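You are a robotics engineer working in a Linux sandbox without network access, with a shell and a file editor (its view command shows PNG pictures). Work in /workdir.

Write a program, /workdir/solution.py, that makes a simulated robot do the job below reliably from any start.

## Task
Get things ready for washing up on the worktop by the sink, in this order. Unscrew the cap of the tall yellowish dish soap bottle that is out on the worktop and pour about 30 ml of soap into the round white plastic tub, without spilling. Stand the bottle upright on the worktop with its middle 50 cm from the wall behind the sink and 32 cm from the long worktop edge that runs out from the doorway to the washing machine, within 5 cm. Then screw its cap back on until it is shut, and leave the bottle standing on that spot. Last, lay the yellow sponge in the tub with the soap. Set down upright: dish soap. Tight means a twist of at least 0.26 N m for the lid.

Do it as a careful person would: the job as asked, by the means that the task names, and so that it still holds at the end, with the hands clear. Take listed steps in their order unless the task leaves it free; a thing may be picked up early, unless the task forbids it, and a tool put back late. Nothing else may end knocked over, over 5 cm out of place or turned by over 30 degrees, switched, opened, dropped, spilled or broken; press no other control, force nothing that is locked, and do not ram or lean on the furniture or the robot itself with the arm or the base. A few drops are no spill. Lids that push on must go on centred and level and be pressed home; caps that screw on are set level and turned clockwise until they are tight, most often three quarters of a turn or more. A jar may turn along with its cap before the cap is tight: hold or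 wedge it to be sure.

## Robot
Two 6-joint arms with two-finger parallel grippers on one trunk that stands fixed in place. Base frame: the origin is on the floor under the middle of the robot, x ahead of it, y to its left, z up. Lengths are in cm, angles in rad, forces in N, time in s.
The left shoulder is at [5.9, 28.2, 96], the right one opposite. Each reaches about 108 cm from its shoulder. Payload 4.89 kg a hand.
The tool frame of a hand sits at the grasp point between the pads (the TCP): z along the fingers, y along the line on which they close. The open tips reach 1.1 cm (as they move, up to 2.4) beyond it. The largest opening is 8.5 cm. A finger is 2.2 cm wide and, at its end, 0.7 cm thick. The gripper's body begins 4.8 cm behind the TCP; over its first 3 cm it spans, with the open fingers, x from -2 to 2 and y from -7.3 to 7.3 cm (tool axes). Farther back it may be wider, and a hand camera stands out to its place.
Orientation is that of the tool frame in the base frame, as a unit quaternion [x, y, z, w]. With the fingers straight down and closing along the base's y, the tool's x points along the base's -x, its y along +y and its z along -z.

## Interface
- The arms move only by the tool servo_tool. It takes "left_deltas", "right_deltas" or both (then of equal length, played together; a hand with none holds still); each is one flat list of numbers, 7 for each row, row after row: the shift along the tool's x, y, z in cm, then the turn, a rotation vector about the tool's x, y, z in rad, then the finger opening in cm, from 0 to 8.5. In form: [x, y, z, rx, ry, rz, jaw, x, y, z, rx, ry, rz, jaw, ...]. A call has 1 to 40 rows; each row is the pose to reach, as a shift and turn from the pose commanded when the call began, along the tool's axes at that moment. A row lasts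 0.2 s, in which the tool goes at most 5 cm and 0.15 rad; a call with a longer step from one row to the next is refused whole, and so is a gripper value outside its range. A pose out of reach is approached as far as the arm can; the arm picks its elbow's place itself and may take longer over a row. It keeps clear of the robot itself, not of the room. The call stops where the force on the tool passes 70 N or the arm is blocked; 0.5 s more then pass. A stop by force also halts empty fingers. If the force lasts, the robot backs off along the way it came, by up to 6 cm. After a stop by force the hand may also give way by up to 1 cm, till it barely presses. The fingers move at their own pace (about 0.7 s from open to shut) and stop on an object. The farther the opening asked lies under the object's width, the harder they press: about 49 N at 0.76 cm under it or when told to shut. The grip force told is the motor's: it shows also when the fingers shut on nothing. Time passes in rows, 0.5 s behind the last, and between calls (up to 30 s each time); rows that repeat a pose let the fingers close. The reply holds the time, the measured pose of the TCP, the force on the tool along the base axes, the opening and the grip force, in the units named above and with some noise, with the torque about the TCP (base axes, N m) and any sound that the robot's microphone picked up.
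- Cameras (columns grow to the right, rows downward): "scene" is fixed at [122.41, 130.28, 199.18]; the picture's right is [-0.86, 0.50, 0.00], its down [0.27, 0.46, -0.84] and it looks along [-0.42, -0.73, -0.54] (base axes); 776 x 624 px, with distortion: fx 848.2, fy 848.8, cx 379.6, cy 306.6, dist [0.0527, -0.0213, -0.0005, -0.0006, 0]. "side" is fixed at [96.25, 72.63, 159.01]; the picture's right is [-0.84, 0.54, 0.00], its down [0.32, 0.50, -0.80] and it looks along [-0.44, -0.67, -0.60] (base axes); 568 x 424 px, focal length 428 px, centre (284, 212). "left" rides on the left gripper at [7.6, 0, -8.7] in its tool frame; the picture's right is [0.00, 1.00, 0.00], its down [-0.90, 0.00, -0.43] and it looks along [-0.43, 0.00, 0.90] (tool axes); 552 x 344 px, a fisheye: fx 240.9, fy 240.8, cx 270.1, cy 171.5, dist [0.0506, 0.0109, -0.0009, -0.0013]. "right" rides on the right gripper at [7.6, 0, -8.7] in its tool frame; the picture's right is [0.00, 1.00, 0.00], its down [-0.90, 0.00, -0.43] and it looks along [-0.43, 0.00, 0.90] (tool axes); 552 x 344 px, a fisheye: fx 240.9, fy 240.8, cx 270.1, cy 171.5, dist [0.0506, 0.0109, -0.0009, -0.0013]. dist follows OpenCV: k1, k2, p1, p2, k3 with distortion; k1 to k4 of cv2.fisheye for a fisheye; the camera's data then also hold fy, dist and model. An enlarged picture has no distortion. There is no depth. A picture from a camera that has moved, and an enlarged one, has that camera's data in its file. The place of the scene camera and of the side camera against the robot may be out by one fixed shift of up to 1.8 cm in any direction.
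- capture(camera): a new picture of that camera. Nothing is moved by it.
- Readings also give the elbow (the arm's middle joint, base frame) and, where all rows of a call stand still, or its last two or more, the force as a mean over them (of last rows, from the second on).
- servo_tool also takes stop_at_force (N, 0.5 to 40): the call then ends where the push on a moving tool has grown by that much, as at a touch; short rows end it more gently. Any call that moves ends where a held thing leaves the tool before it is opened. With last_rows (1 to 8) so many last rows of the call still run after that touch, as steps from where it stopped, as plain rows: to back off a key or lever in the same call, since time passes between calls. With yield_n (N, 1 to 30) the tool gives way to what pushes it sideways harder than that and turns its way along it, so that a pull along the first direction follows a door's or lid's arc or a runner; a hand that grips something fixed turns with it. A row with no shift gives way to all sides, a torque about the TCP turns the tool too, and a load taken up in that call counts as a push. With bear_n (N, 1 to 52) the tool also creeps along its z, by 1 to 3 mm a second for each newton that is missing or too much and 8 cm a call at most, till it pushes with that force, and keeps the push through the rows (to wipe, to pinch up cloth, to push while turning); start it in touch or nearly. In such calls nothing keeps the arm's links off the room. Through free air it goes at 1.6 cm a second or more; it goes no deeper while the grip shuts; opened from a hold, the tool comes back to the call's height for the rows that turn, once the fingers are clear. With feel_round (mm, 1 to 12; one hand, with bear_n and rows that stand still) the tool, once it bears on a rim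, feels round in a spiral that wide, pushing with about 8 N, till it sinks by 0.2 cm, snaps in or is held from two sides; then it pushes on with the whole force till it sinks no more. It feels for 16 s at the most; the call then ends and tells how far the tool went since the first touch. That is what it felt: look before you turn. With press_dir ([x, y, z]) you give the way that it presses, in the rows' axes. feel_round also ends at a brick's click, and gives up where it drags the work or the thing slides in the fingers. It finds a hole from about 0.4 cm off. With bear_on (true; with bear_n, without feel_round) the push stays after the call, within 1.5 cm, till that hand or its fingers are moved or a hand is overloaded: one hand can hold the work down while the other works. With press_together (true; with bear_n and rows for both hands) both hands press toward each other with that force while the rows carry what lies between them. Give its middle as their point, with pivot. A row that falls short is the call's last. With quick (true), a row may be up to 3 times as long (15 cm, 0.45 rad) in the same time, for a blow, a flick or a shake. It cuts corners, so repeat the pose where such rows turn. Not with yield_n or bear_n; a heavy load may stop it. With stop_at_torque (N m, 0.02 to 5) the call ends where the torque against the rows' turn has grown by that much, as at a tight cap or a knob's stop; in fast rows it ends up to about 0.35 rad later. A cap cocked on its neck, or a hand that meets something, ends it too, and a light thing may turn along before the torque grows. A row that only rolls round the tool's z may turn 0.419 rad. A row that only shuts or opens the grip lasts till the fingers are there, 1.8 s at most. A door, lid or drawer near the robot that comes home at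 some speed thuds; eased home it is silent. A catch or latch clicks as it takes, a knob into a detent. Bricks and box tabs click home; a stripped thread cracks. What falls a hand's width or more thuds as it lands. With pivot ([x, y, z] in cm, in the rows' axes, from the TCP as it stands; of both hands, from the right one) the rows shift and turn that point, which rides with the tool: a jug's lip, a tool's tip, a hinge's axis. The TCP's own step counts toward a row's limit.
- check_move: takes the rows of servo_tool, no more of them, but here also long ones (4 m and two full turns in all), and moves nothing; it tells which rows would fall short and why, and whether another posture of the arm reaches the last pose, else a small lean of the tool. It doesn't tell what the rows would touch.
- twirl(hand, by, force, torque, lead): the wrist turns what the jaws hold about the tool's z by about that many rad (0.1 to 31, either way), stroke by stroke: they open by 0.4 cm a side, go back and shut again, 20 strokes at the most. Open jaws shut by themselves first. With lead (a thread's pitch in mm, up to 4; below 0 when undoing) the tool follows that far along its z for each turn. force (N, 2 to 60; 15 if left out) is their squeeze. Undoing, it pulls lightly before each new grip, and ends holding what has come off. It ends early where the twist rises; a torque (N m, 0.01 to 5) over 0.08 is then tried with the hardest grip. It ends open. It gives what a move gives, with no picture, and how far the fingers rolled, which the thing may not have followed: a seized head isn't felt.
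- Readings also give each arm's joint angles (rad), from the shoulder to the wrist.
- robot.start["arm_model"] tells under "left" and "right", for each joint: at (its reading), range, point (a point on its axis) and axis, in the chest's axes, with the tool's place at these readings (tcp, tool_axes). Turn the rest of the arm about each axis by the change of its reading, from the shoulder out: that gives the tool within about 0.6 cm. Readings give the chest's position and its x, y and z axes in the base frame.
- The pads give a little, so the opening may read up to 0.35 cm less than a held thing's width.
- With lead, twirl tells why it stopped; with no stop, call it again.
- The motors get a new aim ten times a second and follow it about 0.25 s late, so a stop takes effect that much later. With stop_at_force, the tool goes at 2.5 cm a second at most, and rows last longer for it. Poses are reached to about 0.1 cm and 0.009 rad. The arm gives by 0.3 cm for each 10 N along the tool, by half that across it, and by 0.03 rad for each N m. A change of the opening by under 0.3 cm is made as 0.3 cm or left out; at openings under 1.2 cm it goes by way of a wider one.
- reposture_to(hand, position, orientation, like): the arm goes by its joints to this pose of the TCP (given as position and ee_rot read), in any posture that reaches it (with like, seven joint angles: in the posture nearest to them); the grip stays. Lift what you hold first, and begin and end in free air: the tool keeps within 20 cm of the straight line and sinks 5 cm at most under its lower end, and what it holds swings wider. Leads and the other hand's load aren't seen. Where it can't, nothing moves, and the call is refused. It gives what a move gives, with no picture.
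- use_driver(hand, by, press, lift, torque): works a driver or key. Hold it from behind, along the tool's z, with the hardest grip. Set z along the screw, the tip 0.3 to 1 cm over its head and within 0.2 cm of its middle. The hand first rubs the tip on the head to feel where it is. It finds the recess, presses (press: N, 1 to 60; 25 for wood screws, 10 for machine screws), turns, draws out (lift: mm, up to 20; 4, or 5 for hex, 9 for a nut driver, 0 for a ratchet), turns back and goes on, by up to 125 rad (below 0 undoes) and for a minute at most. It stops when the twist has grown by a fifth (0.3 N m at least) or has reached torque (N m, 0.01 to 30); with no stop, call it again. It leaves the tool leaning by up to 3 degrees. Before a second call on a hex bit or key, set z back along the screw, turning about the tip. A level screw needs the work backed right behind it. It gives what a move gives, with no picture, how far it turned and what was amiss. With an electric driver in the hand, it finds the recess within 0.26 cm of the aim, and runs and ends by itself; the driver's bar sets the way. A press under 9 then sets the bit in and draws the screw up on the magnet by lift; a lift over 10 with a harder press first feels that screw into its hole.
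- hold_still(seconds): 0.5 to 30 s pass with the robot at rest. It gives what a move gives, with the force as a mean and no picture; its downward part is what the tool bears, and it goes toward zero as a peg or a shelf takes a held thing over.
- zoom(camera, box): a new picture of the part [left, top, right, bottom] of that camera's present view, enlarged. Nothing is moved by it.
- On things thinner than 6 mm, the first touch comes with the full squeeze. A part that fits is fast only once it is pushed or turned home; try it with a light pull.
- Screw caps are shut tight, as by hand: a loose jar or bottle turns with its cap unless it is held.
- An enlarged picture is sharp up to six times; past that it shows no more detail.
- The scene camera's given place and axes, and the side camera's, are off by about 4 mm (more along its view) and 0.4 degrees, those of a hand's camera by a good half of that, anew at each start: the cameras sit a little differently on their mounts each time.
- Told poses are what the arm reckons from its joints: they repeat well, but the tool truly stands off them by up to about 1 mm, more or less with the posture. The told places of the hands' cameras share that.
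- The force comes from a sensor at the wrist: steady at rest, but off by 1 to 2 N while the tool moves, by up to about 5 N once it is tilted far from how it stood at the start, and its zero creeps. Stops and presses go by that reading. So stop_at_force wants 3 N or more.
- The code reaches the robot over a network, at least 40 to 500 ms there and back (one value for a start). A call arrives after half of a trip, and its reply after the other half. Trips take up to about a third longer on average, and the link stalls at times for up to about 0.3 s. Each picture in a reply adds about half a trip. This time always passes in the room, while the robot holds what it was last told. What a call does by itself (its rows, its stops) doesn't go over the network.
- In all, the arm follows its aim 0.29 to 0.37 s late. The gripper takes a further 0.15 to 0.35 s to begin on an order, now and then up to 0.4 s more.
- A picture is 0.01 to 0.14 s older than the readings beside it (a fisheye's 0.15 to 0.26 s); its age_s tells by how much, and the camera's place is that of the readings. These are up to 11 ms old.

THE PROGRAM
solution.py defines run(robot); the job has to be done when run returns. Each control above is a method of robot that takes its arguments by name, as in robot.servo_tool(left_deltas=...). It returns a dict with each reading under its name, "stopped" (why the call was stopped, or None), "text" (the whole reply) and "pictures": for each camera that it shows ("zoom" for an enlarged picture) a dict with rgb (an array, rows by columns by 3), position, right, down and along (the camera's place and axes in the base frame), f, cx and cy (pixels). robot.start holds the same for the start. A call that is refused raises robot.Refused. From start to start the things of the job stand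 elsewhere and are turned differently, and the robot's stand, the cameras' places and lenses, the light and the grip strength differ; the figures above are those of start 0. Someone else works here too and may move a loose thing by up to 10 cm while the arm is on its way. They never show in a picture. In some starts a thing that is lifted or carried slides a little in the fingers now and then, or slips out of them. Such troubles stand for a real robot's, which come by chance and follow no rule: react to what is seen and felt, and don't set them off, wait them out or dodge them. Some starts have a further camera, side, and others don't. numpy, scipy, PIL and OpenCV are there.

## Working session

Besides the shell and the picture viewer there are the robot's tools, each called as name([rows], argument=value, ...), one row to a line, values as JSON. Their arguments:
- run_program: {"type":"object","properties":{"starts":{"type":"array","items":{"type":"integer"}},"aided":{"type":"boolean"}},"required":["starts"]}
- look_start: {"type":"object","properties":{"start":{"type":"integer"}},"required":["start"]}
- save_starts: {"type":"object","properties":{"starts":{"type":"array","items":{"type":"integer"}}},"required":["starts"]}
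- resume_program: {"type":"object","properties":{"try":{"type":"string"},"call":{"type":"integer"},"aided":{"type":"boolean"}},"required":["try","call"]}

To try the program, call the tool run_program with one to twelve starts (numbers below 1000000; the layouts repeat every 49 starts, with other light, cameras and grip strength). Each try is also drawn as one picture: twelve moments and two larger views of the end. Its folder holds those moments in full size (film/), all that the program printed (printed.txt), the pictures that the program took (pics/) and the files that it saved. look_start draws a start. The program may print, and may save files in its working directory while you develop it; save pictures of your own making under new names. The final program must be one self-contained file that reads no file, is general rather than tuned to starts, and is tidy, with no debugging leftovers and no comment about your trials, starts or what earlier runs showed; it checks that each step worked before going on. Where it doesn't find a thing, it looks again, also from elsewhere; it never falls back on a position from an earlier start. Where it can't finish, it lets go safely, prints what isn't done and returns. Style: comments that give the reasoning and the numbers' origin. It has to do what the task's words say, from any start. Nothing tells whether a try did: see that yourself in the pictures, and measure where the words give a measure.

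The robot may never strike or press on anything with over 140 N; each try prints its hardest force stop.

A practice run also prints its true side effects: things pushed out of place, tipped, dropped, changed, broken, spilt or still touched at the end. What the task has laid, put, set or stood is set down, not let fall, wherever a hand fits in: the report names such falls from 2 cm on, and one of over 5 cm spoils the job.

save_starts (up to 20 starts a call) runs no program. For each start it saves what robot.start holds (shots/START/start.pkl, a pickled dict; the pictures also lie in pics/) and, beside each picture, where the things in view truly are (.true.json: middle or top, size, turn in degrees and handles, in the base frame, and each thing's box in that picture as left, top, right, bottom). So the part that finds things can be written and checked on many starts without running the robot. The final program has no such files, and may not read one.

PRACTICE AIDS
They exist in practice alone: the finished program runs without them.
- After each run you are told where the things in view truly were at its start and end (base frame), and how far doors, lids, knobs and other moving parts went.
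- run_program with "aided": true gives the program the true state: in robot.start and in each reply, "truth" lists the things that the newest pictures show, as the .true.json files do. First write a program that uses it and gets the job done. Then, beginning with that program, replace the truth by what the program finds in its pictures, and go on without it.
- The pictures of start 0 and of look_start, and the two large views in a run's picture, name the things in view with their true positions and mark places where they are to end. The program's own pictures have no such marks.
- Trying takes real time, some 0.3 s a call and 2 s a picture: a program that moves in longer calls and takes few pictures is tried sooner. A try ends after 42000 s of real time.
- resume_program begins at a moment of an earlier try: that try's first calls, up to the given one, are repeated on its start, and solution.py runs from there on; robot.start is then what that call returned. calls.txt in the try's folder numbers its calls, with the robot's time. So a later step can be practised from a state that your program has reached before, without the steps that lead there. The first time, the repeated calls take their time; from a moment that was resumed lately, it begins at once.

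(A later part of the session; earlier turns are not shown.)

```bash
        raise Trouble("the bottle's neck is not in sight")

    def gauge(self):
        """How many ml the upright bottle lacks, counted from its ring; None if it can't be read.

        The soap's edge shows badly against some backgrounds, so the hand turns for another look.
        """
        for by in rad([0, 12, -24]):
            pose = turned(self.right.aim, self.right.aim[0], turn(UP, by))
            if by and self.right.clearance([pose]) > 0:
                self.right.move(pose)
            self.call("hold_still", seconds=1)       # for the soap to settle
            self.see_bottle()
            ring, axes = self.bottle_pose()
            view = self.right.look(rings(ring + 3 * axes[:, 0], [(-8, 1.3), (-16, 1.3)]))
            depth = find_soap(view, ring, axes[:, 2])
            if depth:
                return depth * ML_PER_CM
        return None

    def lift_bottle(self):
        """Takes the bottle off the worktop, drawing it in so that the arm keeps its reach."""
        self.room.things.pop("bottle", None)
        self.right.shift(1.5 * UP, step=0.8)
        inward = shifted(backed(self.right.aim, 4), 2 * UP)
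        if self.right.clearance([inward]) > 0.5:
            self.right.move(inward, step=1.5)

    def tipped(self, azimuth, tilt):
        """The pose with the bottle beside the tub, tipped toward it about the fingers.

        The bottle's foot stays 1.3 cm higher than the rim, wherever the tub may be. Pouring,
        the mouth is 4 cm over the rim and a little short of the middle, which leaves room
        for the stream's arc.
        """
        tilt = rad(tilt)
        axes = turn(heading(azimuth), tilt) @ turn(UP, azimuth)
        z = TUB_RIM_Z + max(6.5, 1.3 + (GRIP_Z - WORKTOP) * np.cos(tilt) + BODY[1] * np.sin(tilt))
        grip = at(self.room.things["tub"], z) + 10.7 * heading(azimuth + np.pi / 2)
        return self.holding(grip + (RING_Z - GRIP_Z) * axes[:, 2], axes)

    def peeping(self, azimuth):
        """Poses from upright to 60 degrees, at which no soap runs yet. The hand draws back
        by 5 cm on the way, so that its camera then has the tub in view."""
        return [shifted(self.tipped(azimuth, tilt), -tilt / 12 * heading(azimuth))
                for tilt in (0, 3, *range(9, 58, 8), 60)]

    def plan_pour(self):
        """The azimuth of the right hand for pouring."""
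        toward = bearing(BASE["right"], self.room.things["tub"])
        options = []
        for off in rad(np.arange(-60, 61, 5)):
            poses = [self.tipped(toward + off, tilt) for tilt in np.linspace(0, POUR_TILT + 4, 6)]
            poses += self.peeping(toward + off)[::3]
            options.append((self.right.clearance(poses, ["tub"]), abs(off), toward + off))
        return best_of(options, "pour")

    def dip(self, azimuth, rows):
        """Pours for so many rows of 0.2 s, if the tub is in its place; tells whether it was."""
        right, things = self.right, self.room.things
        way, tub = self.peeping(azimuth), things["tub"]
        right.move(way[0])
        stopped = right.play(way)
        seen = not stopped and self.note("tub", right.look())
        if seen and apart(things["tub"], tub) < 1.5:
            things["tub"] = tub
            tilts = [63, *np.linspace(68, POUR_TILT, 6)]
            tilts += [POUR_TILT] * rows + tilts[-2::-1] + [60, 60, 57, *range(49, 0, -8), 0]
            stopped = right.play(line(way[-1], self.tipped(azimuth, 60), step=2)
                                 + [self.tipped(azimuth, tilt) for tilt in tilts])
            if stopped:
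                raise Trouble(f"the pouring was stopped: {stopped}")
            return True
        right.move(way[-1])
        right.play(way[::-1])
        if not seen:
            self.search("tub")
            self.left.rest()
        return False

    def pour(self):
        """Pours in short dips, and reads between them how far the soap has sunk.

        The neck lets through about 2 ml a row, and as much as in 1.8 rows while the bottle
        is tipped and raised. Each reading corrects that rate for the next dip.
        """
        self.left.rest()
        self.lift_bottle()
        poured, rate = 0.0, 2.0
        level = None
        for _ in range(2 * TRIES):
            azimuth = self.plan_pour()
            self.right.travel(self.tipped(azimuth, 0), step=2)
            level = level or self.gauge()
            rows = max(0, round(min(DOSE - poured, 0.6 * DOSE) / rate - 1.8))
            if not self.dip(azimuth, rows):
                continue
            before, level, expected = level, self.gauge(), rate * (rows + 1.8)
            gone = level - before if level and before else expected
            if not 0.3 * expected < gone < 2 * expected + 3:
                gone = expected         # one of the two readings was wrong
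            poured += gone
            if poured > DOSE - 3:
                return poured
            rate = np.clip(gone / (rows + 1.8), 1.4, 3.0)
        raise Trouble(f"only {poured:.0f} ml were poured")

    # ------------------------------------------------------------ standing the bottle

    def stand_bottle(self, places):
        """Stands the held bottle on the best of the (place, cost) pairs, lets go of it and
        takes hold of it anew."""
        right, room = self.right, self.room
        if "bottle" in room.things:
            self.lift_bottle()
        for _ in range(TRIES):
            options = []
            for place, cost in places:
                beside = room.clearance(np.r_[at(place, 95), BODY[0]])
                for off in rad(np.arange(-40, 21, 10)):
                    azimuth = bearing(BASE["right"], place) + off
                    options.append((min(2 * beside, self.station_clearance(place, azimuth)),
                                    cost + 0.5 * abs(off + rad(10)), (place, azimuth)))
            place, azimuth = best_of(options, "stand the bottle")

            def over(height):
                return self.holding(at(place, RING_Z + height), turn(UP, azimuth))

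            self.left.rest()
            right.travel(over(3), step=2)
            self.see_bottle()
            right.move(over(2.5))
            if right.lower(3.5) and abs(self.bottle_pose()[0][2] - RING_Z) < 1:
                break
            right.move(over(3))         # something has come to lie there
            self.search(*room.things)
        else:
            raise Trouble("the bottle could not be stood down")
        room.things["bottle"] = at(place, CAP_Z)
        right.release(OPEN)
        right.move(body_grip(place, azimuth))
        if not self.grip_bottle(place, azimuth):
            raise Trouble("the bottle does not stand between the fingers")

    def stand_at_goal(self):
        """The goal itself, else up to 3 cm beside it, which leaves 2 cm for errors."""
        around = rings(self.room.goal, [(0, 1.5), (0, 3)], 8)
        self.stand_bottle([(place, apart(place, self.room.goal)) for place in (self.room.goal, *around)])
E
cat > src/i_shut.py <<'E'
    # ------------------------------------------------------------ shutting the bottle

    def centre_cap(self):
        """Brings the held cap level and centred over the neck; returns its middle, or None.

        Cap and ring are measured in the same picture, so the camera's own error drops out.
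        """
        left, ring = self.left, at(self.room.things["bottle"], RING_Z)
        in_hand = np.array([0.0, 0.0, 1.65])
        for _ in range(TRIES):
            cap = left.pose[0] + left.pose[1] @ in_hand
            view = left.look(np.vstack([rings(ring, [(-0.3, 2.0)]), rings(cap, [(1, 1.9)])]))
            seen_ring, seen_cap = find_round(view, RING, ring), find_round(view, CAP, cap)
            if not (seen_ring and seen_cap):
                left.shift(0.4 * UP)
                continue
            (ring, neck), (cap, axes) = seen_ring, seen_cap
            in_hand = (cap - left.pose[0]) @ left.pose[1]
            off = ring + (cap[2] - ring[2]) * (neck[:, 2] + UP) / 2 - cap
            tilt = np.cross(axes[:, 2], UP)
            tilt *= np.linalg.norm(tilt) > rad(2.5)      # less is within the fit's error
            if np.linalg.norm(off[:2]) < 0.08 and not tilt.any():
                return cap, cap[2] - ring[2]
            left.move(shifted(turned(left.aim, cap, turn(tilt, 1)), at(off, 0)))
        return None

    def seat_cap(self):
        """Sets the held cap onto the neck; returns its middle, or None if it didn't go on."""
        left, place = self.left, self.room.things["bottle"]
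        azimuth = bearing(BASE["left"], place) + STROKE
        left.travel(cap_grip(at(place, CAP_Z + 4.5), azimuth), step=2)
        left.move(cap_grip(at(place, CAP_Z + 3), azimuth))
        for _ in range(3):
            centred = self.centre_cap()
            if not centred:
                break
            (cap, height), start = centred, left.pose
            # Over the ring, the cap's middle is 1.55 cm on the thread and 2.6 on the lip.
            left.shift((2.9 - height) * UP, step=0.8)
            met = left.lower(2.0, force=4)
            sunk = start[0][2] - left.pose[0][2]
            if met and height - sunk < 2.0:
                return cap - sunk * UP
            left.move(start, step=0.8)
        left.shift(1.5 * UP)
        return None

    def tighten(self, cap):
        """Turns the seated cap clockwise until it is tight; tells whether it got so."""
        left, middle = self.left, bearing(BASE["left"], self.room.things["bottle"])
        for stroke in range(10):
            if stroke:
                cap = self.regrip_cap(cap, middle + STROKE)
            end = shifted(turned(left.aim, cap, turn(UP, -2 * STROKE)), -RISE * UP)
            poses = [shifted(turned(left.aim, cap, turn(UP, -2 * STROKE * share)), -RISE * share * UP)
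                     for share in np.linspace(0, 1, 31)[1:]]
            cap = cap - RISE * UP
            if left.play(poses, stop_at_torque=TIGHT):
                return stroke >= 2
        return False

    def shut(self):
        """Fetches the cap and screws it on while the right hand holds the bottle."""
        left, room = self.left, self.room
        for _ in range(TRIES):
            try:
                if apart(room.things["bottle"], room.goal) > 3.5:
                    self.stand_at_goal()
                lean = self.pick_cap()
                cap = self.seat_cap() if room.turns["cap"][2] > 0.5 else None
                if cap is None:
                    self.put_cap_down(lean)
                    continue
                if not self.tighten(cap):
                    raise Trouble("the cap does not get tight")
                break
            except Slipped:
                self.recover_cap()
        else:
            raise Trouble("the cap could not be set on the neck")
        left.release(CAP_OPEN)
        left.move(backed(left.aim, 6))
        self.right.release(OPEN)
        self.right.move(backed(self.right.aim, 12))
        self.right.rest()
E
cat > src/j_sponge.py <<'E'
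    # ------------------------------------------------------------ the sponge

    def plan_sponge(self, hand):
        """The hand's lean, its azimuth at the sponge and its azimuth at the tub."""
        sponge, tub = self.room.things["sponge"], at(self.room.things["tub"], 94)
        toward = bearing(BASE[hand.name], tub)
        options = []
        for lean in rad(np.arange(0, 51, 10)):
            def gap(middle, azimuth, name, jaw):
                grip = sponge_grip(middle, azimuth, lean)
                return hand.clearance([grip, backed(grip, 6), shifted(grip, 8 * UP)], [name], jaw=jaw)

            for before in self.room.turns["sponge"] + rad([0, 180]):
                taking = gap(sponge, before, "sponge", OPEN)
                for after in toward + rad(np.arange(-90, 91, 15)) if taking > 0 else ():
                    cost = 2 * lean + 0.3 * abs(wrap(after - before))
                    options.append((min(taking, gap(tub, after, "tub", 6.3)), cost, (lean, before, after)))
        return best_of(options, "move the sponge")

    def pick_sponge(self):
        """Takes the sponge with a hand that reaches it; returns that, its lean and its azimuth
        for the tub."""
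        room = self.room
        for _ in range(TRIES):
            try:
                hand = self.left
                self.plan_sponge(hand)
            except Trouble:
                hand = self.right
                self.left.rest()
                if hand.flipped:
                    hand.change_wrist(flipped=False)
            hand.jaw = OPEN

            def grip(middle):
                lean, azimuth, _ = self.plan_sponge(hand)
                return sponge_grip(middle, azimuth, lean)

            self.hover("sponge", hand, grip)
            middle, (lean, azimuth, after) = room.things["sponge"], self.plan_sponge(hand)
            hand.travel(backed(sponge_grip(middle, azimuth, lean), 6))
            if not hand.move(sponge_grip(middle, azimuth, lean), step=1.0, stop_at_force=6):
                hand.grip(SPONGE_JAW)
                if hand.reading("grip_force") > 2:
                    del room.things["sponge"]
                    hand.holds = "sponge"
                    hand.load = as_load(hand.pose, [(middle + along * heading(azimuth), 2.6)
                                                    for along in (-2.6, 0, 2.6)])
                    hand.shift(2 * UP, step=1.0)
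                    return hand, lean, after
                hand.grip(OPEN)
            hand.move(backed(hand.aim, 6))
        raise Trouble("the sponge could not be picked up")

    def lay_sponge(self):
        room = self.room
        self.search("sponge", "tub")
        hand, lean, azimuth = self.pick_sponge()
        hand.look()
        hand.travel(sponge_grip(at(room.things["tub"], 102), azimuth, lean), step=2)
        hand.look()
        self.note("tub", hand.look())
        hand.move(sponge_grip(at(room.things["tub"], 100), azimuth, lean))
        hand.lower(5.9, force=8)
        hand.release(6.3)
        hand.shift(5 * UP, step=1)
        hand.look()
        hand.grip(2.0)
        hand.lower(7, force=4)
        hand.shift(8 * UP)
        hand.look()
E
cat > dev/h_log.py <<'E'
# ======== dev only ========
import pickle, time
np.set_printoptions(precision=2,suppress=True,linewidth=200)
TR={};LOG=open('log.txt','w')
def log(*a): print(*a,file=LOG,flush=True)
def say(*a): print(*a);log(*a)
class Proxy:
    def __init__(s,robot):
        s.r=robot;s.start=robot.start;s.Refused=robot.Refused;s.n=0;s.t=0;s.views=[];s.see(robot.start,'start',{})
    def see(s,r,name,k):
        s.t=r.get('time',s.t)
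        for t in r.get('truth',[]):
            o=TR.get(t['name']);TR[t['name']]=t
            if o and t['name'] in('food tub','sponge','dish soap','lid') and 'centre' in t and np.linalg.norm(np.array(t['centre'])-o['centre'])>.6: log(f'   ~{t["name"]} now',t['centre'],t.get('yaw'),t.get('tilt'))
        if r.get('pictures') and name!='start':
            s.views.append((s.n,name,{k:TR[k] for k in('food tub','sponge','dish soap','lid') if k in TR}))
        if name in('capture','zoom','start'): return
        ex=[l for l in r['text'].split('\n') if l and not l.startswith(('left_','right_','chest','time','left joints','right joints'))]
        log(f'   #{s.n} {s.t:.1f}',*[f"|{h[0]} {r[h+'_position']} F{r[h+'_force']} T{r[h+'_torque']} w{r[h+'_gripper_width']} g{r[h+'_grip_force']}" for h in('left','right') if h+'_deltas' in k or name!='servo_tool' or r.get('stopped')],[e[:260] for e in ex] or '')
    def __getattr__(s,name):
        def f(**k):
            r=getattr(s.r,name)(**k);s.n+=1;s.see(r,name,k);return r
        return f
NAMES={'bottle':'dish soap','tub':'food tub','sponge':'sponge','cap':'lid'}
_note=Job.note
def note(s,name,view):
    ok=_note(s,name,view);t=TR.get(NAMES[name])
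    log(f'   #{s.robot.n} note',name,*(('err',s.room.things[name]-t['centre']) if t and ok else ()),*((s.room.things[name],np.round(s.room.turns[name],2)) if ok else ['NOT FOUND']));return ok
Job.note=note
def wrapf(name):
    f=globals()[name]
    def g(*a,**k):
        r=f(*a,**k);log('     ',name,'->',*((r[0],np.degrees(r[1][:2,2]).round(1)) if name=='find_round' and r else [r]));return r
    globals()[name]=g
wrapf('find_round');wrapf('find_soap')
def wrapm(cls,name):
    f=getattr(cls,name)
    def g(s,*a,**k):
        try: r=f(s,*a,**k)
        except Trouble as e: log(f'#{s.robot.n} {s.robot.t:.0f}s {name} !!',e);raise
        log(f'#{s.robot.n} {s.robot.t:.0f}s {name} ->',r);return r
    setattr(cls,name,g)
for n in vars(Job).copy():
    if n not in 'call note confirm spot station_clearance cap_room suits_cap bottle_pose holding tipped peeping plan_cap_grip plan_sponge __init__'.split() and callable(getattr(Job,n)): wrapm(Job,n)
def lid():
    l=TR.get('lid',{});b=TR.get('dish soap',{});log('   lid',l.get('centre'),l.get('yaw'),l.get('tilt'),'bottle',b.get('centre'),b.get('yaw'),b.get('tilt'))
def finish(p): pickle.dump(p.views,open('views.pkl','wb'))
E
cat > dev/h_all.py <<'E'
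def run(robot):
    P=Proxy(robot);j=Job(P)
    try:
        j.survey();j.hold_bottle();j.unscrew();say('poured',j.pour());j.stand_at_goal();lid()
        j.shut();j.left.look();lid();j.lay_sponge()
    except Trouble as e: say('TROUBLE',e)
    finally: finish(P)
E
cat dev/mock.py
```

```text
"""kinematic mock: runs the job's planning with true places, no pictures"""
import sys; sys.path.insert(0,'/workdir/dev')
import lib; from lib import *
import geo, traceback, time
class Mock:
    Refused=RuntimeError
    def __init__(s,i):
        s.start,s.th,s.o=geo.load(i);s.t=0
        s.P={h:(np.array(s.start[h+'_position']),Rotation.from_quat(s.start[h+'_ee_rot']).as_matrix()) for h in('left','right')}
        s.fl={'left':False,'right':False};s.w={'left':8.5,'right':8.5};s.gap=9;s.where=None
    def rep(s,stopped=None):
        r={'stopped':stopped,'time':s.t}
        for h in s.P:
            j,ok,_=posture(h,[s.P[h]],s.fl[h])
            r.update({h+'_position':s.P[h][0],h+'_ee_rot':Rotation.from_matrix(s.P[h][1]).as_quat(),h+'_joint angles':np.insert(j[0],2,0),h+'_force':np.zeros(3),h+'_torque':np.zeros(3),h+'_grip_force':6,h+'_gripper_width':{2.0:3.15,3.3:4.22}.get(s.w[h],s.w[h])})
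        return r
    def servo_tool(s,left_deltas=None,right_deltas=None,**k):
        h='left' if left_deltas else 'right';rows=np.reshape(left_deltas or right_deltas,(-1,7));p,R=s.P[h]
        ps=[(p+R@r[:3],R@Rotation.from_rotvec(r[3:6]).as_matrix()) for r in rows]
        for a,b in zip([(p,R)]+ps,ps):
            assert np.linalg.norm(a[0]-b[0])<=5 and Rotation.from_matrix(a[1].T@b[1]).magnitude()<=.15,'step'
        hand=getattr(s.job,h);b,ok=hand.balls(ps)
        assert ok.all(),'reach'
        g=Room(s.o,0).clearance(b)
        if g<s.gap: s.gap=g;s.where=[f.name for f in traceback.extract_stack() if 'f_job' in f.filename or 'g_' in f.filename][:3]
        s.P[h]=ps[-1];s.w[h]=rows[-1,6];s.t+=.2*len(rows)+.8
        return s.rep('torque' if 'stop_at_torque' in k and s.tight() else None)
    def tight(s): return False
    def hold_still(s,seconds): s.t+=seconds;return s.rep()
    def reposture_to(s,hand,position,orientation,like):
        s.P[hand]=(np.array(position),Rotation.from_quat(orientation).as_matrix());s.fl[hand]=like[5]<0;return s.rep()
def make(i,jit=0,seed=0):
    m=Mock(i);j=Job(m);m.job=j;rng=np.random.default_rng(seed*100+i)
    m.true={'bottle':at(m.th['dish soap']['centre'],CAP_Z),'tub':at(m.th['food tub']['centre'],97),'sponge':np.array(m.th['sponge']['centre'])}
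    m.yaw=rad(m.th['dish soap']['yaw']);m.syaw=rad(90)
    if jit:
        room=Room(m.o,0);m.yaw=rng.uniform(0,np.pi)
        for _ in range(1000):
            n=rng.choice(list(m.true));p=m.true[n]+heading(rng.uniform(0,7))*rng.uniform(3,jit);r={'bottle':3.7,'tub':6,'sponge':4.5}[n]
            if room.local(p)[0]>r and room.fixture_gaps(at(p,91)[None])[0]>r+.5 and all(apart(p,q)>13 for k,q in m.true.items() if k!=n): break
        m.true[n]=p;m.moved=n
    def note(name,view):
        j.room.things[name]=m.true[name].copy();j.bottle_turn=m.yaw;j.sponge_turn=m.syaw;return True
    j.note=note;j.confirm=lambda n,h:note(n,None)
    lib.find_corner=lambda v:(m.o,0.)
    for h in(j.left,j.right): h.look=lambda *a:None
    carry=j.carry_by_cap
    def cb(az,place):
        R0=j.left.aim[1];carry(az,place);m.true['bottle']=place;m.yaw+=Rotation.from_matrix(j.left.aim[1]@R0.T).as_rotvec()[2];m.carries+=1
    m.carries=0;j.carry_by_cap=cb
    return m,j
if __name__=='__main__':
    for i in range(40):
        m,j=make(i,*map(int,sys.argv[1:]));t=time.time()
        try:
            j.survey();j.hold_bottle();j.unscrew();e=''
        except Exception as x: e=repr(x)+str([f.name for f in traceback.extract_tb(x.__traceback__)][1:])
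        print(i,m.o[:2],(m.true['bottle']-m.o)[:2],m.carries,round(m.gap,1),m.where,round(m.t),round(time.time()-t,1),e)
```

```bash
cd /workdir; ls -la . src dev; wc -l src/*
```

```text
.:
total 80
drwxr-xr-x  8 agent agent  4096 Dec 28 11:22 .
drwxr-xr-x 22 root  root   4096 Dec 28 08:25 ..
drwxr-xr-x  3 agent agent  4096 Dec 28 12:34 dev
drwxr-xr-x  2 agent agent  4096 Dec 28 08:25 pics
drwxr-xr-x 24 agent agent  4096 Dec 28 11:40 runs
drwxr-xr-x 42 agent agent  4096 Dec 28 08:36 shots
-rw-r--r--  1 agent agent 43980 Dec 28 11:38 solution.py
drwxr-xr-x  2 agent agent  4096 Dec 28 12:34 src
drwxr-xr-x  3 agent agent  4096 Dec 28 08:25 start0

dev:
total 112
drwxr-xr-x 3 agent agent 4096 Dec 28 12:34 .
drwxr-xr-x 8 agent agent 4096 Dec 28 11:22 ..
drwxr-xr-x 2 agent agent 4096 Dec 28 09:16 __pycache__
-rw-r--r-- 1 agent agent 2375 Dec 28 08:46 geo.py
-rw-r--r-- 1 agent agent  264 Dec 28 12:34 h_all.py
-rw-r--r-- 1 agent agent 2810 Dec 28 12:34 h_log.py
-rw-r--r-- 1 agent agent 1336 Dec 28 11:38 h_pour.py
-rw-r--r-- 1 agent agent 1484 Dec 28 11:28 h_survey.py
-rw-r--r-- 1 agent agent 1464 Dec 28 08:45 kin.py
-rw-r--r-- 1 agent agent  354 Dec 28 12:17 lib.py
-rw-r--r-- 1 agent agent  305 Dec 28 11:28 make.py
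-rw-r--r-- 1 agent agent 3581 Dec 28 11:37 mock.py
-rw-r--r-- 1 agent agent  762 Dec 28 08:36 mont.py
-rw-r--r-- 1 agent agent 1076 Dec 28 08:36 overview.py
-rw-r--r-- 1 agent agent 1239 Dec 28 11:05 plan.py
-rw-r--r-- 1 agent agent 3492 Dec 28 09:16 rig.py
-rw-r--r-- 1 agent agent 1112 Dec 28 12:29 t_find2.py
-rw-r--r-- 1 agent agent 2119 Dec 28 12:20 t_level.py
-rw-r--r-- 1 agent agent  580 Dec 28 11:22 t_posture.py
-rw-r--r-- 1 agent agent 2623 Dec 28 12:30 t_prof.py
-rw-r--r-- 1 agent agent 1630 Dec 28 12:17 t_ring.py
-rw-r--r-- 1 agent agent 1710 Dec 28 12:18 t_ring2.py
-rw-r--r-- 1 agent agent 2694 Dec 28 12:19 t_ring3.py
-rw-r--r-- 1 agent agent 3191 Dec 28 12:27 t_round.py
-rw-r--r-- 1 agent agent  988 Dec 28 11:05 t_sponge.py
-rw-r--r-- 1 agent agent 2267 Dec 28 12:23 t_tub.py
-rw-r--r-- 1 agent agent  821 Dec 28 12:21 tubset.py
-rw-r--r-- 1 agent agent  365 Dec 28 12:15 views.py

src:
total 88
drwxr-xr-x 2 agent agent  4096 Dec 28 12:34 .
drwxr-xr-x 8 agent agent  4096 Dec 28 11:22 ..
-rw-r--r-- 1 agent agent  6013 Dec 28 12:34 a_geometry.py
-rw-r--r-- 1 agent agent  3753 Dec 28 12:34 b_room.py
-rw-r--r-- 1 agent agent  2283 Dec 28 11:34 c_view.py
-rw-r--r-- 1 agent agent 13345 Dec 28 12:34 d_find.py
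-rw-r--r-- 1 agent agent  7203 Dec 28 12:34 e_hands.py
-rw-r--r-- 1 agent agent 13219 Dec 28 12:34 f_job.py
-rw-r--r-- 1 agent agent  4685 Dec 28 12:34 g_cap.py
-rw-r--r-- 1 agent agent  8014 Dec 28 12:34 h_pour.py
-rw-r--r-- 1 agent agent  3979 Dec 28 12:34 i_shut.py
-rw-r--r-- 1 agent agent  3174 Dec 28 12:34 j_sponge.py
  150 src/a_geometry.py
   72 src/b_room.py
   41 src/c_view.py
  271 src/d_find.py
  150 src/e_hands.py
  276 src/f_job.py
   95 src/g_cap.py
  170 src/h_pour.py
   85 src/i_shut.py
   71 src/j_sponge.py
 1381 total
```

```bash
cd /workdir; cat src/a_geometry.py src/b_room.py src/c_view.py
```

```text
import cv2
import numpy as np
from scipy.optimize import least_squares
from scipy.spatial.distance import cdist
from scipy.spatial.transform import Rotation

rad = np.radians
UP = np.array([0.0, 0.0, 1.0])


class Trouble(Exception):
    """A step that could not be done."""


class Slipped(Trouble):
    """The cap or the sponge has left the fingers."""


# ---------------------------------------------------------------- poses
# A pose is a pair: the TCP's place and the matrix of the tool's axes.

def turn(axis, angle):
    return Rotation.from_rotvec(np.asarray(axis) * angle).as_matrix()


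def heading(azimuth):
    return np.array([np.cos(azimuth), np.sin(azimuth), 0.0])


def bearing(start, end):
    return np.arctan2(end[1] - start[1], end[0] - start[0])


def wrap(angle, period=2 * np.pi):
    return (angle + period / 2) % period - period / 2


def at(place, z):
    return np.array([place[0], place[1], z])


def apart(a, b):
    return np.hypot(a[0] - b[0], a[1] - b[1])


def from_above(azimuth, lean):
    """Fingers down, leaning toward the azimuth, with the camera behind them."""
    return turn(UP, azimuth) @ turn([0, 1, 0], -lean) @ np.diag([-1.0, 1.0, -1.0])


def from_side(azimuth, dip):
    """Fingers toward the azimuth, dipped under the level, with the camera on top."""
    return from_above(azimuth, np.pi / 2 - dip) @ np.diag([-1.0, -1.0, 1.0])


def shifted(pose, by):
    return pose[0] + by, pose[1]


def backed(pose, by):
    return shifted(pose, -by * pose[1][:, 2])


def turned(pose, centre, rotation):
    return centre + rotation @ (pose[0] - centre), rotation @ pose[1]


def line(a, b, step=3.0, swing=0.12):
    """Poses from a to b, at most step cm and swing rad apart, with gentle ends."""
    spin = Rotation.from_matrix(b[1] @ a[1].T).as_rotvec()
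    count = int(1.4 * max(np.linalg.norm(b[0] - a[0]) / step, np.linalg.norm(spin) / swing)) + 1
    share = np.arange(1, count + 1) / count
    share -= 0.4 * np.sin(2 * np.pi * share) / (2 * np.pi)
    axes = Rotation.from_rotvec(np.outer(share, spin)).as_matrix() @ a[1]
    return list(zip(a[0] + np.outer(share, b[0] - a[0]), axes))


def through(poses, **pace):
    return [pose for a, b in zip(poses, poses[1:]) for pose in line(a, b, **pace)]


# ---------------------------------------------------------------- the arms
# Link lengths and joint ranges are those of robot.start["arm_model"].

BASE = {"left": np.array([6.0, 42.0, 96.0]), "right": np.array([6.0, -42.0, 96.0])}
UPPER_ARM, FOREARM, WRIST, HAND, SIDESTEP = 42.5, 39.2, 10.0, 24.2, 13.4
CAMERA = np.array([7.6, 0.0, -8.7])     # a hand's camera and its axes, in the tool's frame
CAMERA_AXES = np.array([[0.0, 1.0, 0.0], [-0.9, 0.0, -0.43], [-0.43, 0.0, 0.9]])
# Kept inside the true ranges, and off the stretched elbow and the straight wrist.
JOINT_LOW = np.array([-2.8, -1.5, 0.3, -1.0, 0.35, -2.9])
JOINT_HIGH = np.array([2.8, 1.8, 2.7, 4.6, 2.75, 2.9])


def dot(a, b):
    return np.sum(a * b, axis=-1)


def posture(hand, poses, flipped):
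    """Joint angles, which poses are in reach, and the arm's joints as points.

    The three middle axes are parallel, so this has a closed form. A flipped wrist stands
    above a level hand and not under it, where it would meet the worktop.
    """
    tcp, axes = (np.array(part) for part in zip(*poses))
    inward = 1 if hand == "right" else -1
    wrist = tcp - HAND * axes[:, :, 2]
    x, y, _ = (wrist - BASE[hand]).T
    swing = np.arctan2(y, x) - inward * np.arcsin(np.minimum(SIDESTEP / np.hypot(x, y), 1))
    ahead = np.c_[np.cos(swing), np.sin(swing), 0 * swing]
    across = np.cross(UP, ahead)
    link = np.cross(axes[:, :, 2], across) * (-1 if flipped else 1)
    link /= np.linalg.norm(link, axis=1, keepdims=True) + 1e-9
    knuckle = wrist - WRIST * link
    out, up = dot(knuckle - BASE[hand], ahead), knuckle[:, 2] - BASE[hand][2]
    bend = np.arccos(np.clip((out**2 + up**2 - UPPER_ARM**2 - FOREARM**2)
                             / (2 * UPPER_ARM * FOREARM), -1, 1))
    lift = np.arctan2(out, up) - np.arctan2(FOREARM * np.sin(bend),
                                            UPPER_ARM + FOREARM * np.cos(bend))
    nod = wrap(lift + bend - np.arctan2(-link[:, 2], dot(link, ahead)) - 1.8) + 1.8
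    cock = np.arccos(np.clip(inward * dot(axes[:, :, 2], across), -1, 1))
    roll = inward * np.arctan2(dot(link, axes[:, :, 1]), -dot(link, axes[:, :, 0]))
    joints = np.c_[inward * swing, lift, bend, nod, cock, roll]
    reached = np.all((joints > JOINT_LOW) & (joints < JOINT_HIGH), axis=1)
    joints[:, 4] *= -1 if flipped else 1
    elbow = BASE[hand] + UPPER_ARM * (ahead * np.sin(lift)[:, None] + np.outer(np.cos(lift), UP))
    step = inward * SIDESTEP * across
    chain = [BASE[hand] + step, elbow + step, elbow, knuckle - step, knuckle, wrist,
             tcp - 11.5 * axes[:, :, 2]]
    return joints, reached, chain


def arm_balls(hand, poses, flipped, jaw, load=()):
    """The arm, its gripper and a load as balls (x, y, z, radius), and what is in reach.

    The load's balls are given in the tool's frame, like the gripper's, which follow the
    measures in the robot's description.
    """
    _, reached, chain = posture(hand, poses, flipped)
    balls = [np.c_[a + share * (b - a), np.full(len(a), radius)]
             for a, b, radius, count in zip(chain, chain[1:], (6, 6.5, 4.5, 5, 4.8, 4.3),
                                            (8, 3, 10, 4, 3, 4))
             for share in np.linspace(0, 1, count)]
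    finger, knuckle = jaw / 2 + 1.3, jaw / 4 + 2.8
    tcp, axes = (np.array(part) for part in zip(*poses))
    for *place, radius in [(0, 0, -7, 3), (0, knuckle, -6.3, 2.4), (0, -knuckle, -6.3, 2.4),
                           (0, finger, -3, 1.7), (0, -finger, -3, 1.7),
                           (0, finger - 0.9, 0.7, 1.1), (0, 0.9 - finger, 0.7, 1.1),
                           (7.6, 0, -10, 2.5), *load]:
        balls.append(np.c_[tcp + axes @ place, np.full(len(tcp), radius)])
    return np.stack(balls, axis=1), reached
# ---------------------------------------------------------------- the room and its things
# Sizes and heights were measured in pictures of the room.

WORKTOP = 90.0
# What stands there for good, as boxes in the worktop's own frame: from the long edge,
# from the wall behind the sink, and from the floor.
FIXTURES = np.array([
    [[-13, -15, 0], [300, 0.5, 300]],     # wall and door frame
    [[0, 0, 90], [300, 3, 96.5]],         # upstand
    [[3, 0, 148], [300, 32, 300]],        # wall cupboard
    [[26, 3, 90], [36.5, 15.5, 112]],     # paper roll
    [[35.5, 3, 90], [52, 21, 119]],       # roll on its holder, spray bottle
    [[52, 0, 80], [110, 62, 90.5]],       # sink
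    [[36.5, 68, 90], [64, 84, 93.5]],     # juicer's foot
    [[45, 69.5, 90], [64, 82.5, 140]],    # juicer's sieve and lever
    [[29, 84.5, 90], [37, 92.5, 100]],    # glass
    [[33, 88, 90], [50, 107, 113.5]],     # coffee mill
])
GOAL = (32.0, 50.0)                       # from the task

CAP_Z, CAP_RADIUS, CAP_HEIGHT = 111.5, 1.6, 1.6    # its middle on the shut, standing bottle
RING_Z, LIP_Z = 110.2, 112.0                       # the red ring on the neck; the mouth
# Profiles, as (height over the middle, radius): the ring's outline and its hole; the cap.
RING = [[(-0.062, 1.556), (0, 1.6), (0.073, 1.6), (0.15, 1.288)], [(0.15, 1.288)]]
CAP = [[(-0.8, 1.58), (0.68, 1.58), (0.77, 1.54), (0.8, 1.46)]]
BODY = np.array([3.6, 2.15])                       # half axes of the oval body
SHOULDER_Z = 103.5                                 # from here the body narrows to the neck
TUB_RIM_Z, TUB_RIM, TUB_FOOT = 97.0, 5.85, 5.0
SPONGE = np.array([9.5, 5.8, 3.8])
# Upright cylinders (radius, top) that hold each loose thing.
HULLS = {"bottle": [(3.7, 106.0), (2.3, 112.5)], "tub": [(6.1, TUB_RIM_Z)],
         "sponge": [(5.5, 95.0)], "cap": [(1.8, 93.2)]}


class Room:
    """Where the worktop lies, and where and how turned the loose things were last seen."""

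    def __init__(self, corner, angle):
        self.corner, self.angle, self.axes = corner, angle, turn(UP, angle)
        self.goal = self.place(*GOAL)
        self.things, self.turns = {}, {}

    def place(self, from_edge, from_wall, z=WORKTOP):
        return self.corner + self.axes @ [from_edge, from_wall, z]

    def local(self, points):
        return (points - self.corner) @ self.axes

    def in_work_area(self, points):
        """Whether the points lie over the stretch of worktop that the job is done on."""
        u, v, _ = np.moveaxis(self.local(points), -1, 0)
        return (u > -2) & (u < 58) & (v > 2) & (v < 110)

    def fixture_gaps(self, points):
        local = self.local(points)[:, None]
        outside = np.maximum(FIXTURES[:, 0] - local, local - FIXTURES[:, 1]).clip(0)
        return np.linalg.norm(outside, axis=2).min(axis=1)

    def clearance(self, balls, skip=()):
        """Least gap in cm between these balls and the room, bar the things to skip."""
        balls = balls.reshape(-1, 4)
        centres, radii = balls[:, :3], balls[:, 3]
        gaps = [self.fixture_gaps(centres),
                np.hypot(centres[:, 0] + 1, centres[:, 1]) - 5]        # the robot's mast
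        for name, place in self.things.items():
            for radius, top in HULLS[name] if name not in skip else ():
                sideways = np.linalg.norm(centres[:, :2] - place[:2], axis=1) - radius
                gaps.append(np.hypot(sideways.clip(0), (centres[:, 2] - top).clip(0)))
        # Hands work close over the worktop, so it counts only where it is all but touched.
        over = np.hypot(self.local(centres)[:, 0].clip(None, 0), (centres[:, 2] - WORKTOP).clip(0)) - 0.8
        gaps.append(np.where(over < radii, over, np.inf))
        return np.min(gaps - radii)
# ---------------------------------------------------------------- pictures

class View:
    """A picture with its camera: points to pixels, pixels to rays."""

    def __init__(self, picture):
        self.rgb = cv2.GaussianBlur(picture["rgb"].astype(np.float32), (0, 0), 0.7) + 1
        self.eye = np.array(picture["position"], float)
        self.axes = np.array([picture[k] for k in ("right", "down", "along")], float)
        self.focal = np.array([picture["f"], picture.get("fy", picture["f"])])
        self.centre = np.array([picture["cx"], picture["cy"]])
        self.size = np.array(self.rgb.shape[1::-1])
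        self.angles = np.linspace(0, 1.5, 1500)
        if picture.get("model") == "fisheye":
            self.radii = self.angles * np.polyval([*picture["dist"][::-1], 1], self.angles**2)
        else:
            self.radii = np.tan(self.angles)
            k1, k2 = picture.get("dist", (0, 0))[:2]
            inner = np.minimum(self.radii, 0.7)**2      # no picture reaches farther out
            self.radii *= 1 + k1 * inner + k2 * inner**2

    def pixels(self, points):
        local = (np.asarray(points) - self.eye) @ self.axes.T
        off = np.linalg.norm(local[..., :2], axis=-1, keepdims=True) + 1e-9
        radius = np.interp(np.arctan2(off, local[..., 2:]), self.angles, self.radii)
        return self.centre + self.focal * local[..., :2] * radius / off

    def on_level(self, pixels, z):
        """Where the rays through these pixels meet the level z."""
        flat = (np.asarray(pixels, float) - self.centre) / self.focal
        radius = np.linalg.norm(flat, axis=-1, keepdims=True) + 1e-9
        angle = np.interp(radius, self.radii, self.angles)
        rays = np.concatenate([flat / radius * np.sin(angle), np.cos(angle)], axis=-1) @ self.axes
        return self.eye + rays * (z - self.eye[2]) / np.minimum(rays[..., 2:], -1e-3)

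    def sample(self, image, pixels):
        """The image's values at these pixels; not-a-number outside the picture."""
        grid = np.asarray(pixels, np.float32).reshape(-1, pixels.shape[-2], 2)
        values = cv2.remap(image.astype(np.float32), grid, None, cv2.INTER_LINEAR,
                           borderValue=(np.nan,) * 4)
        return values.reshape(pixels.shape[:-1] + image.shape[2:])
```

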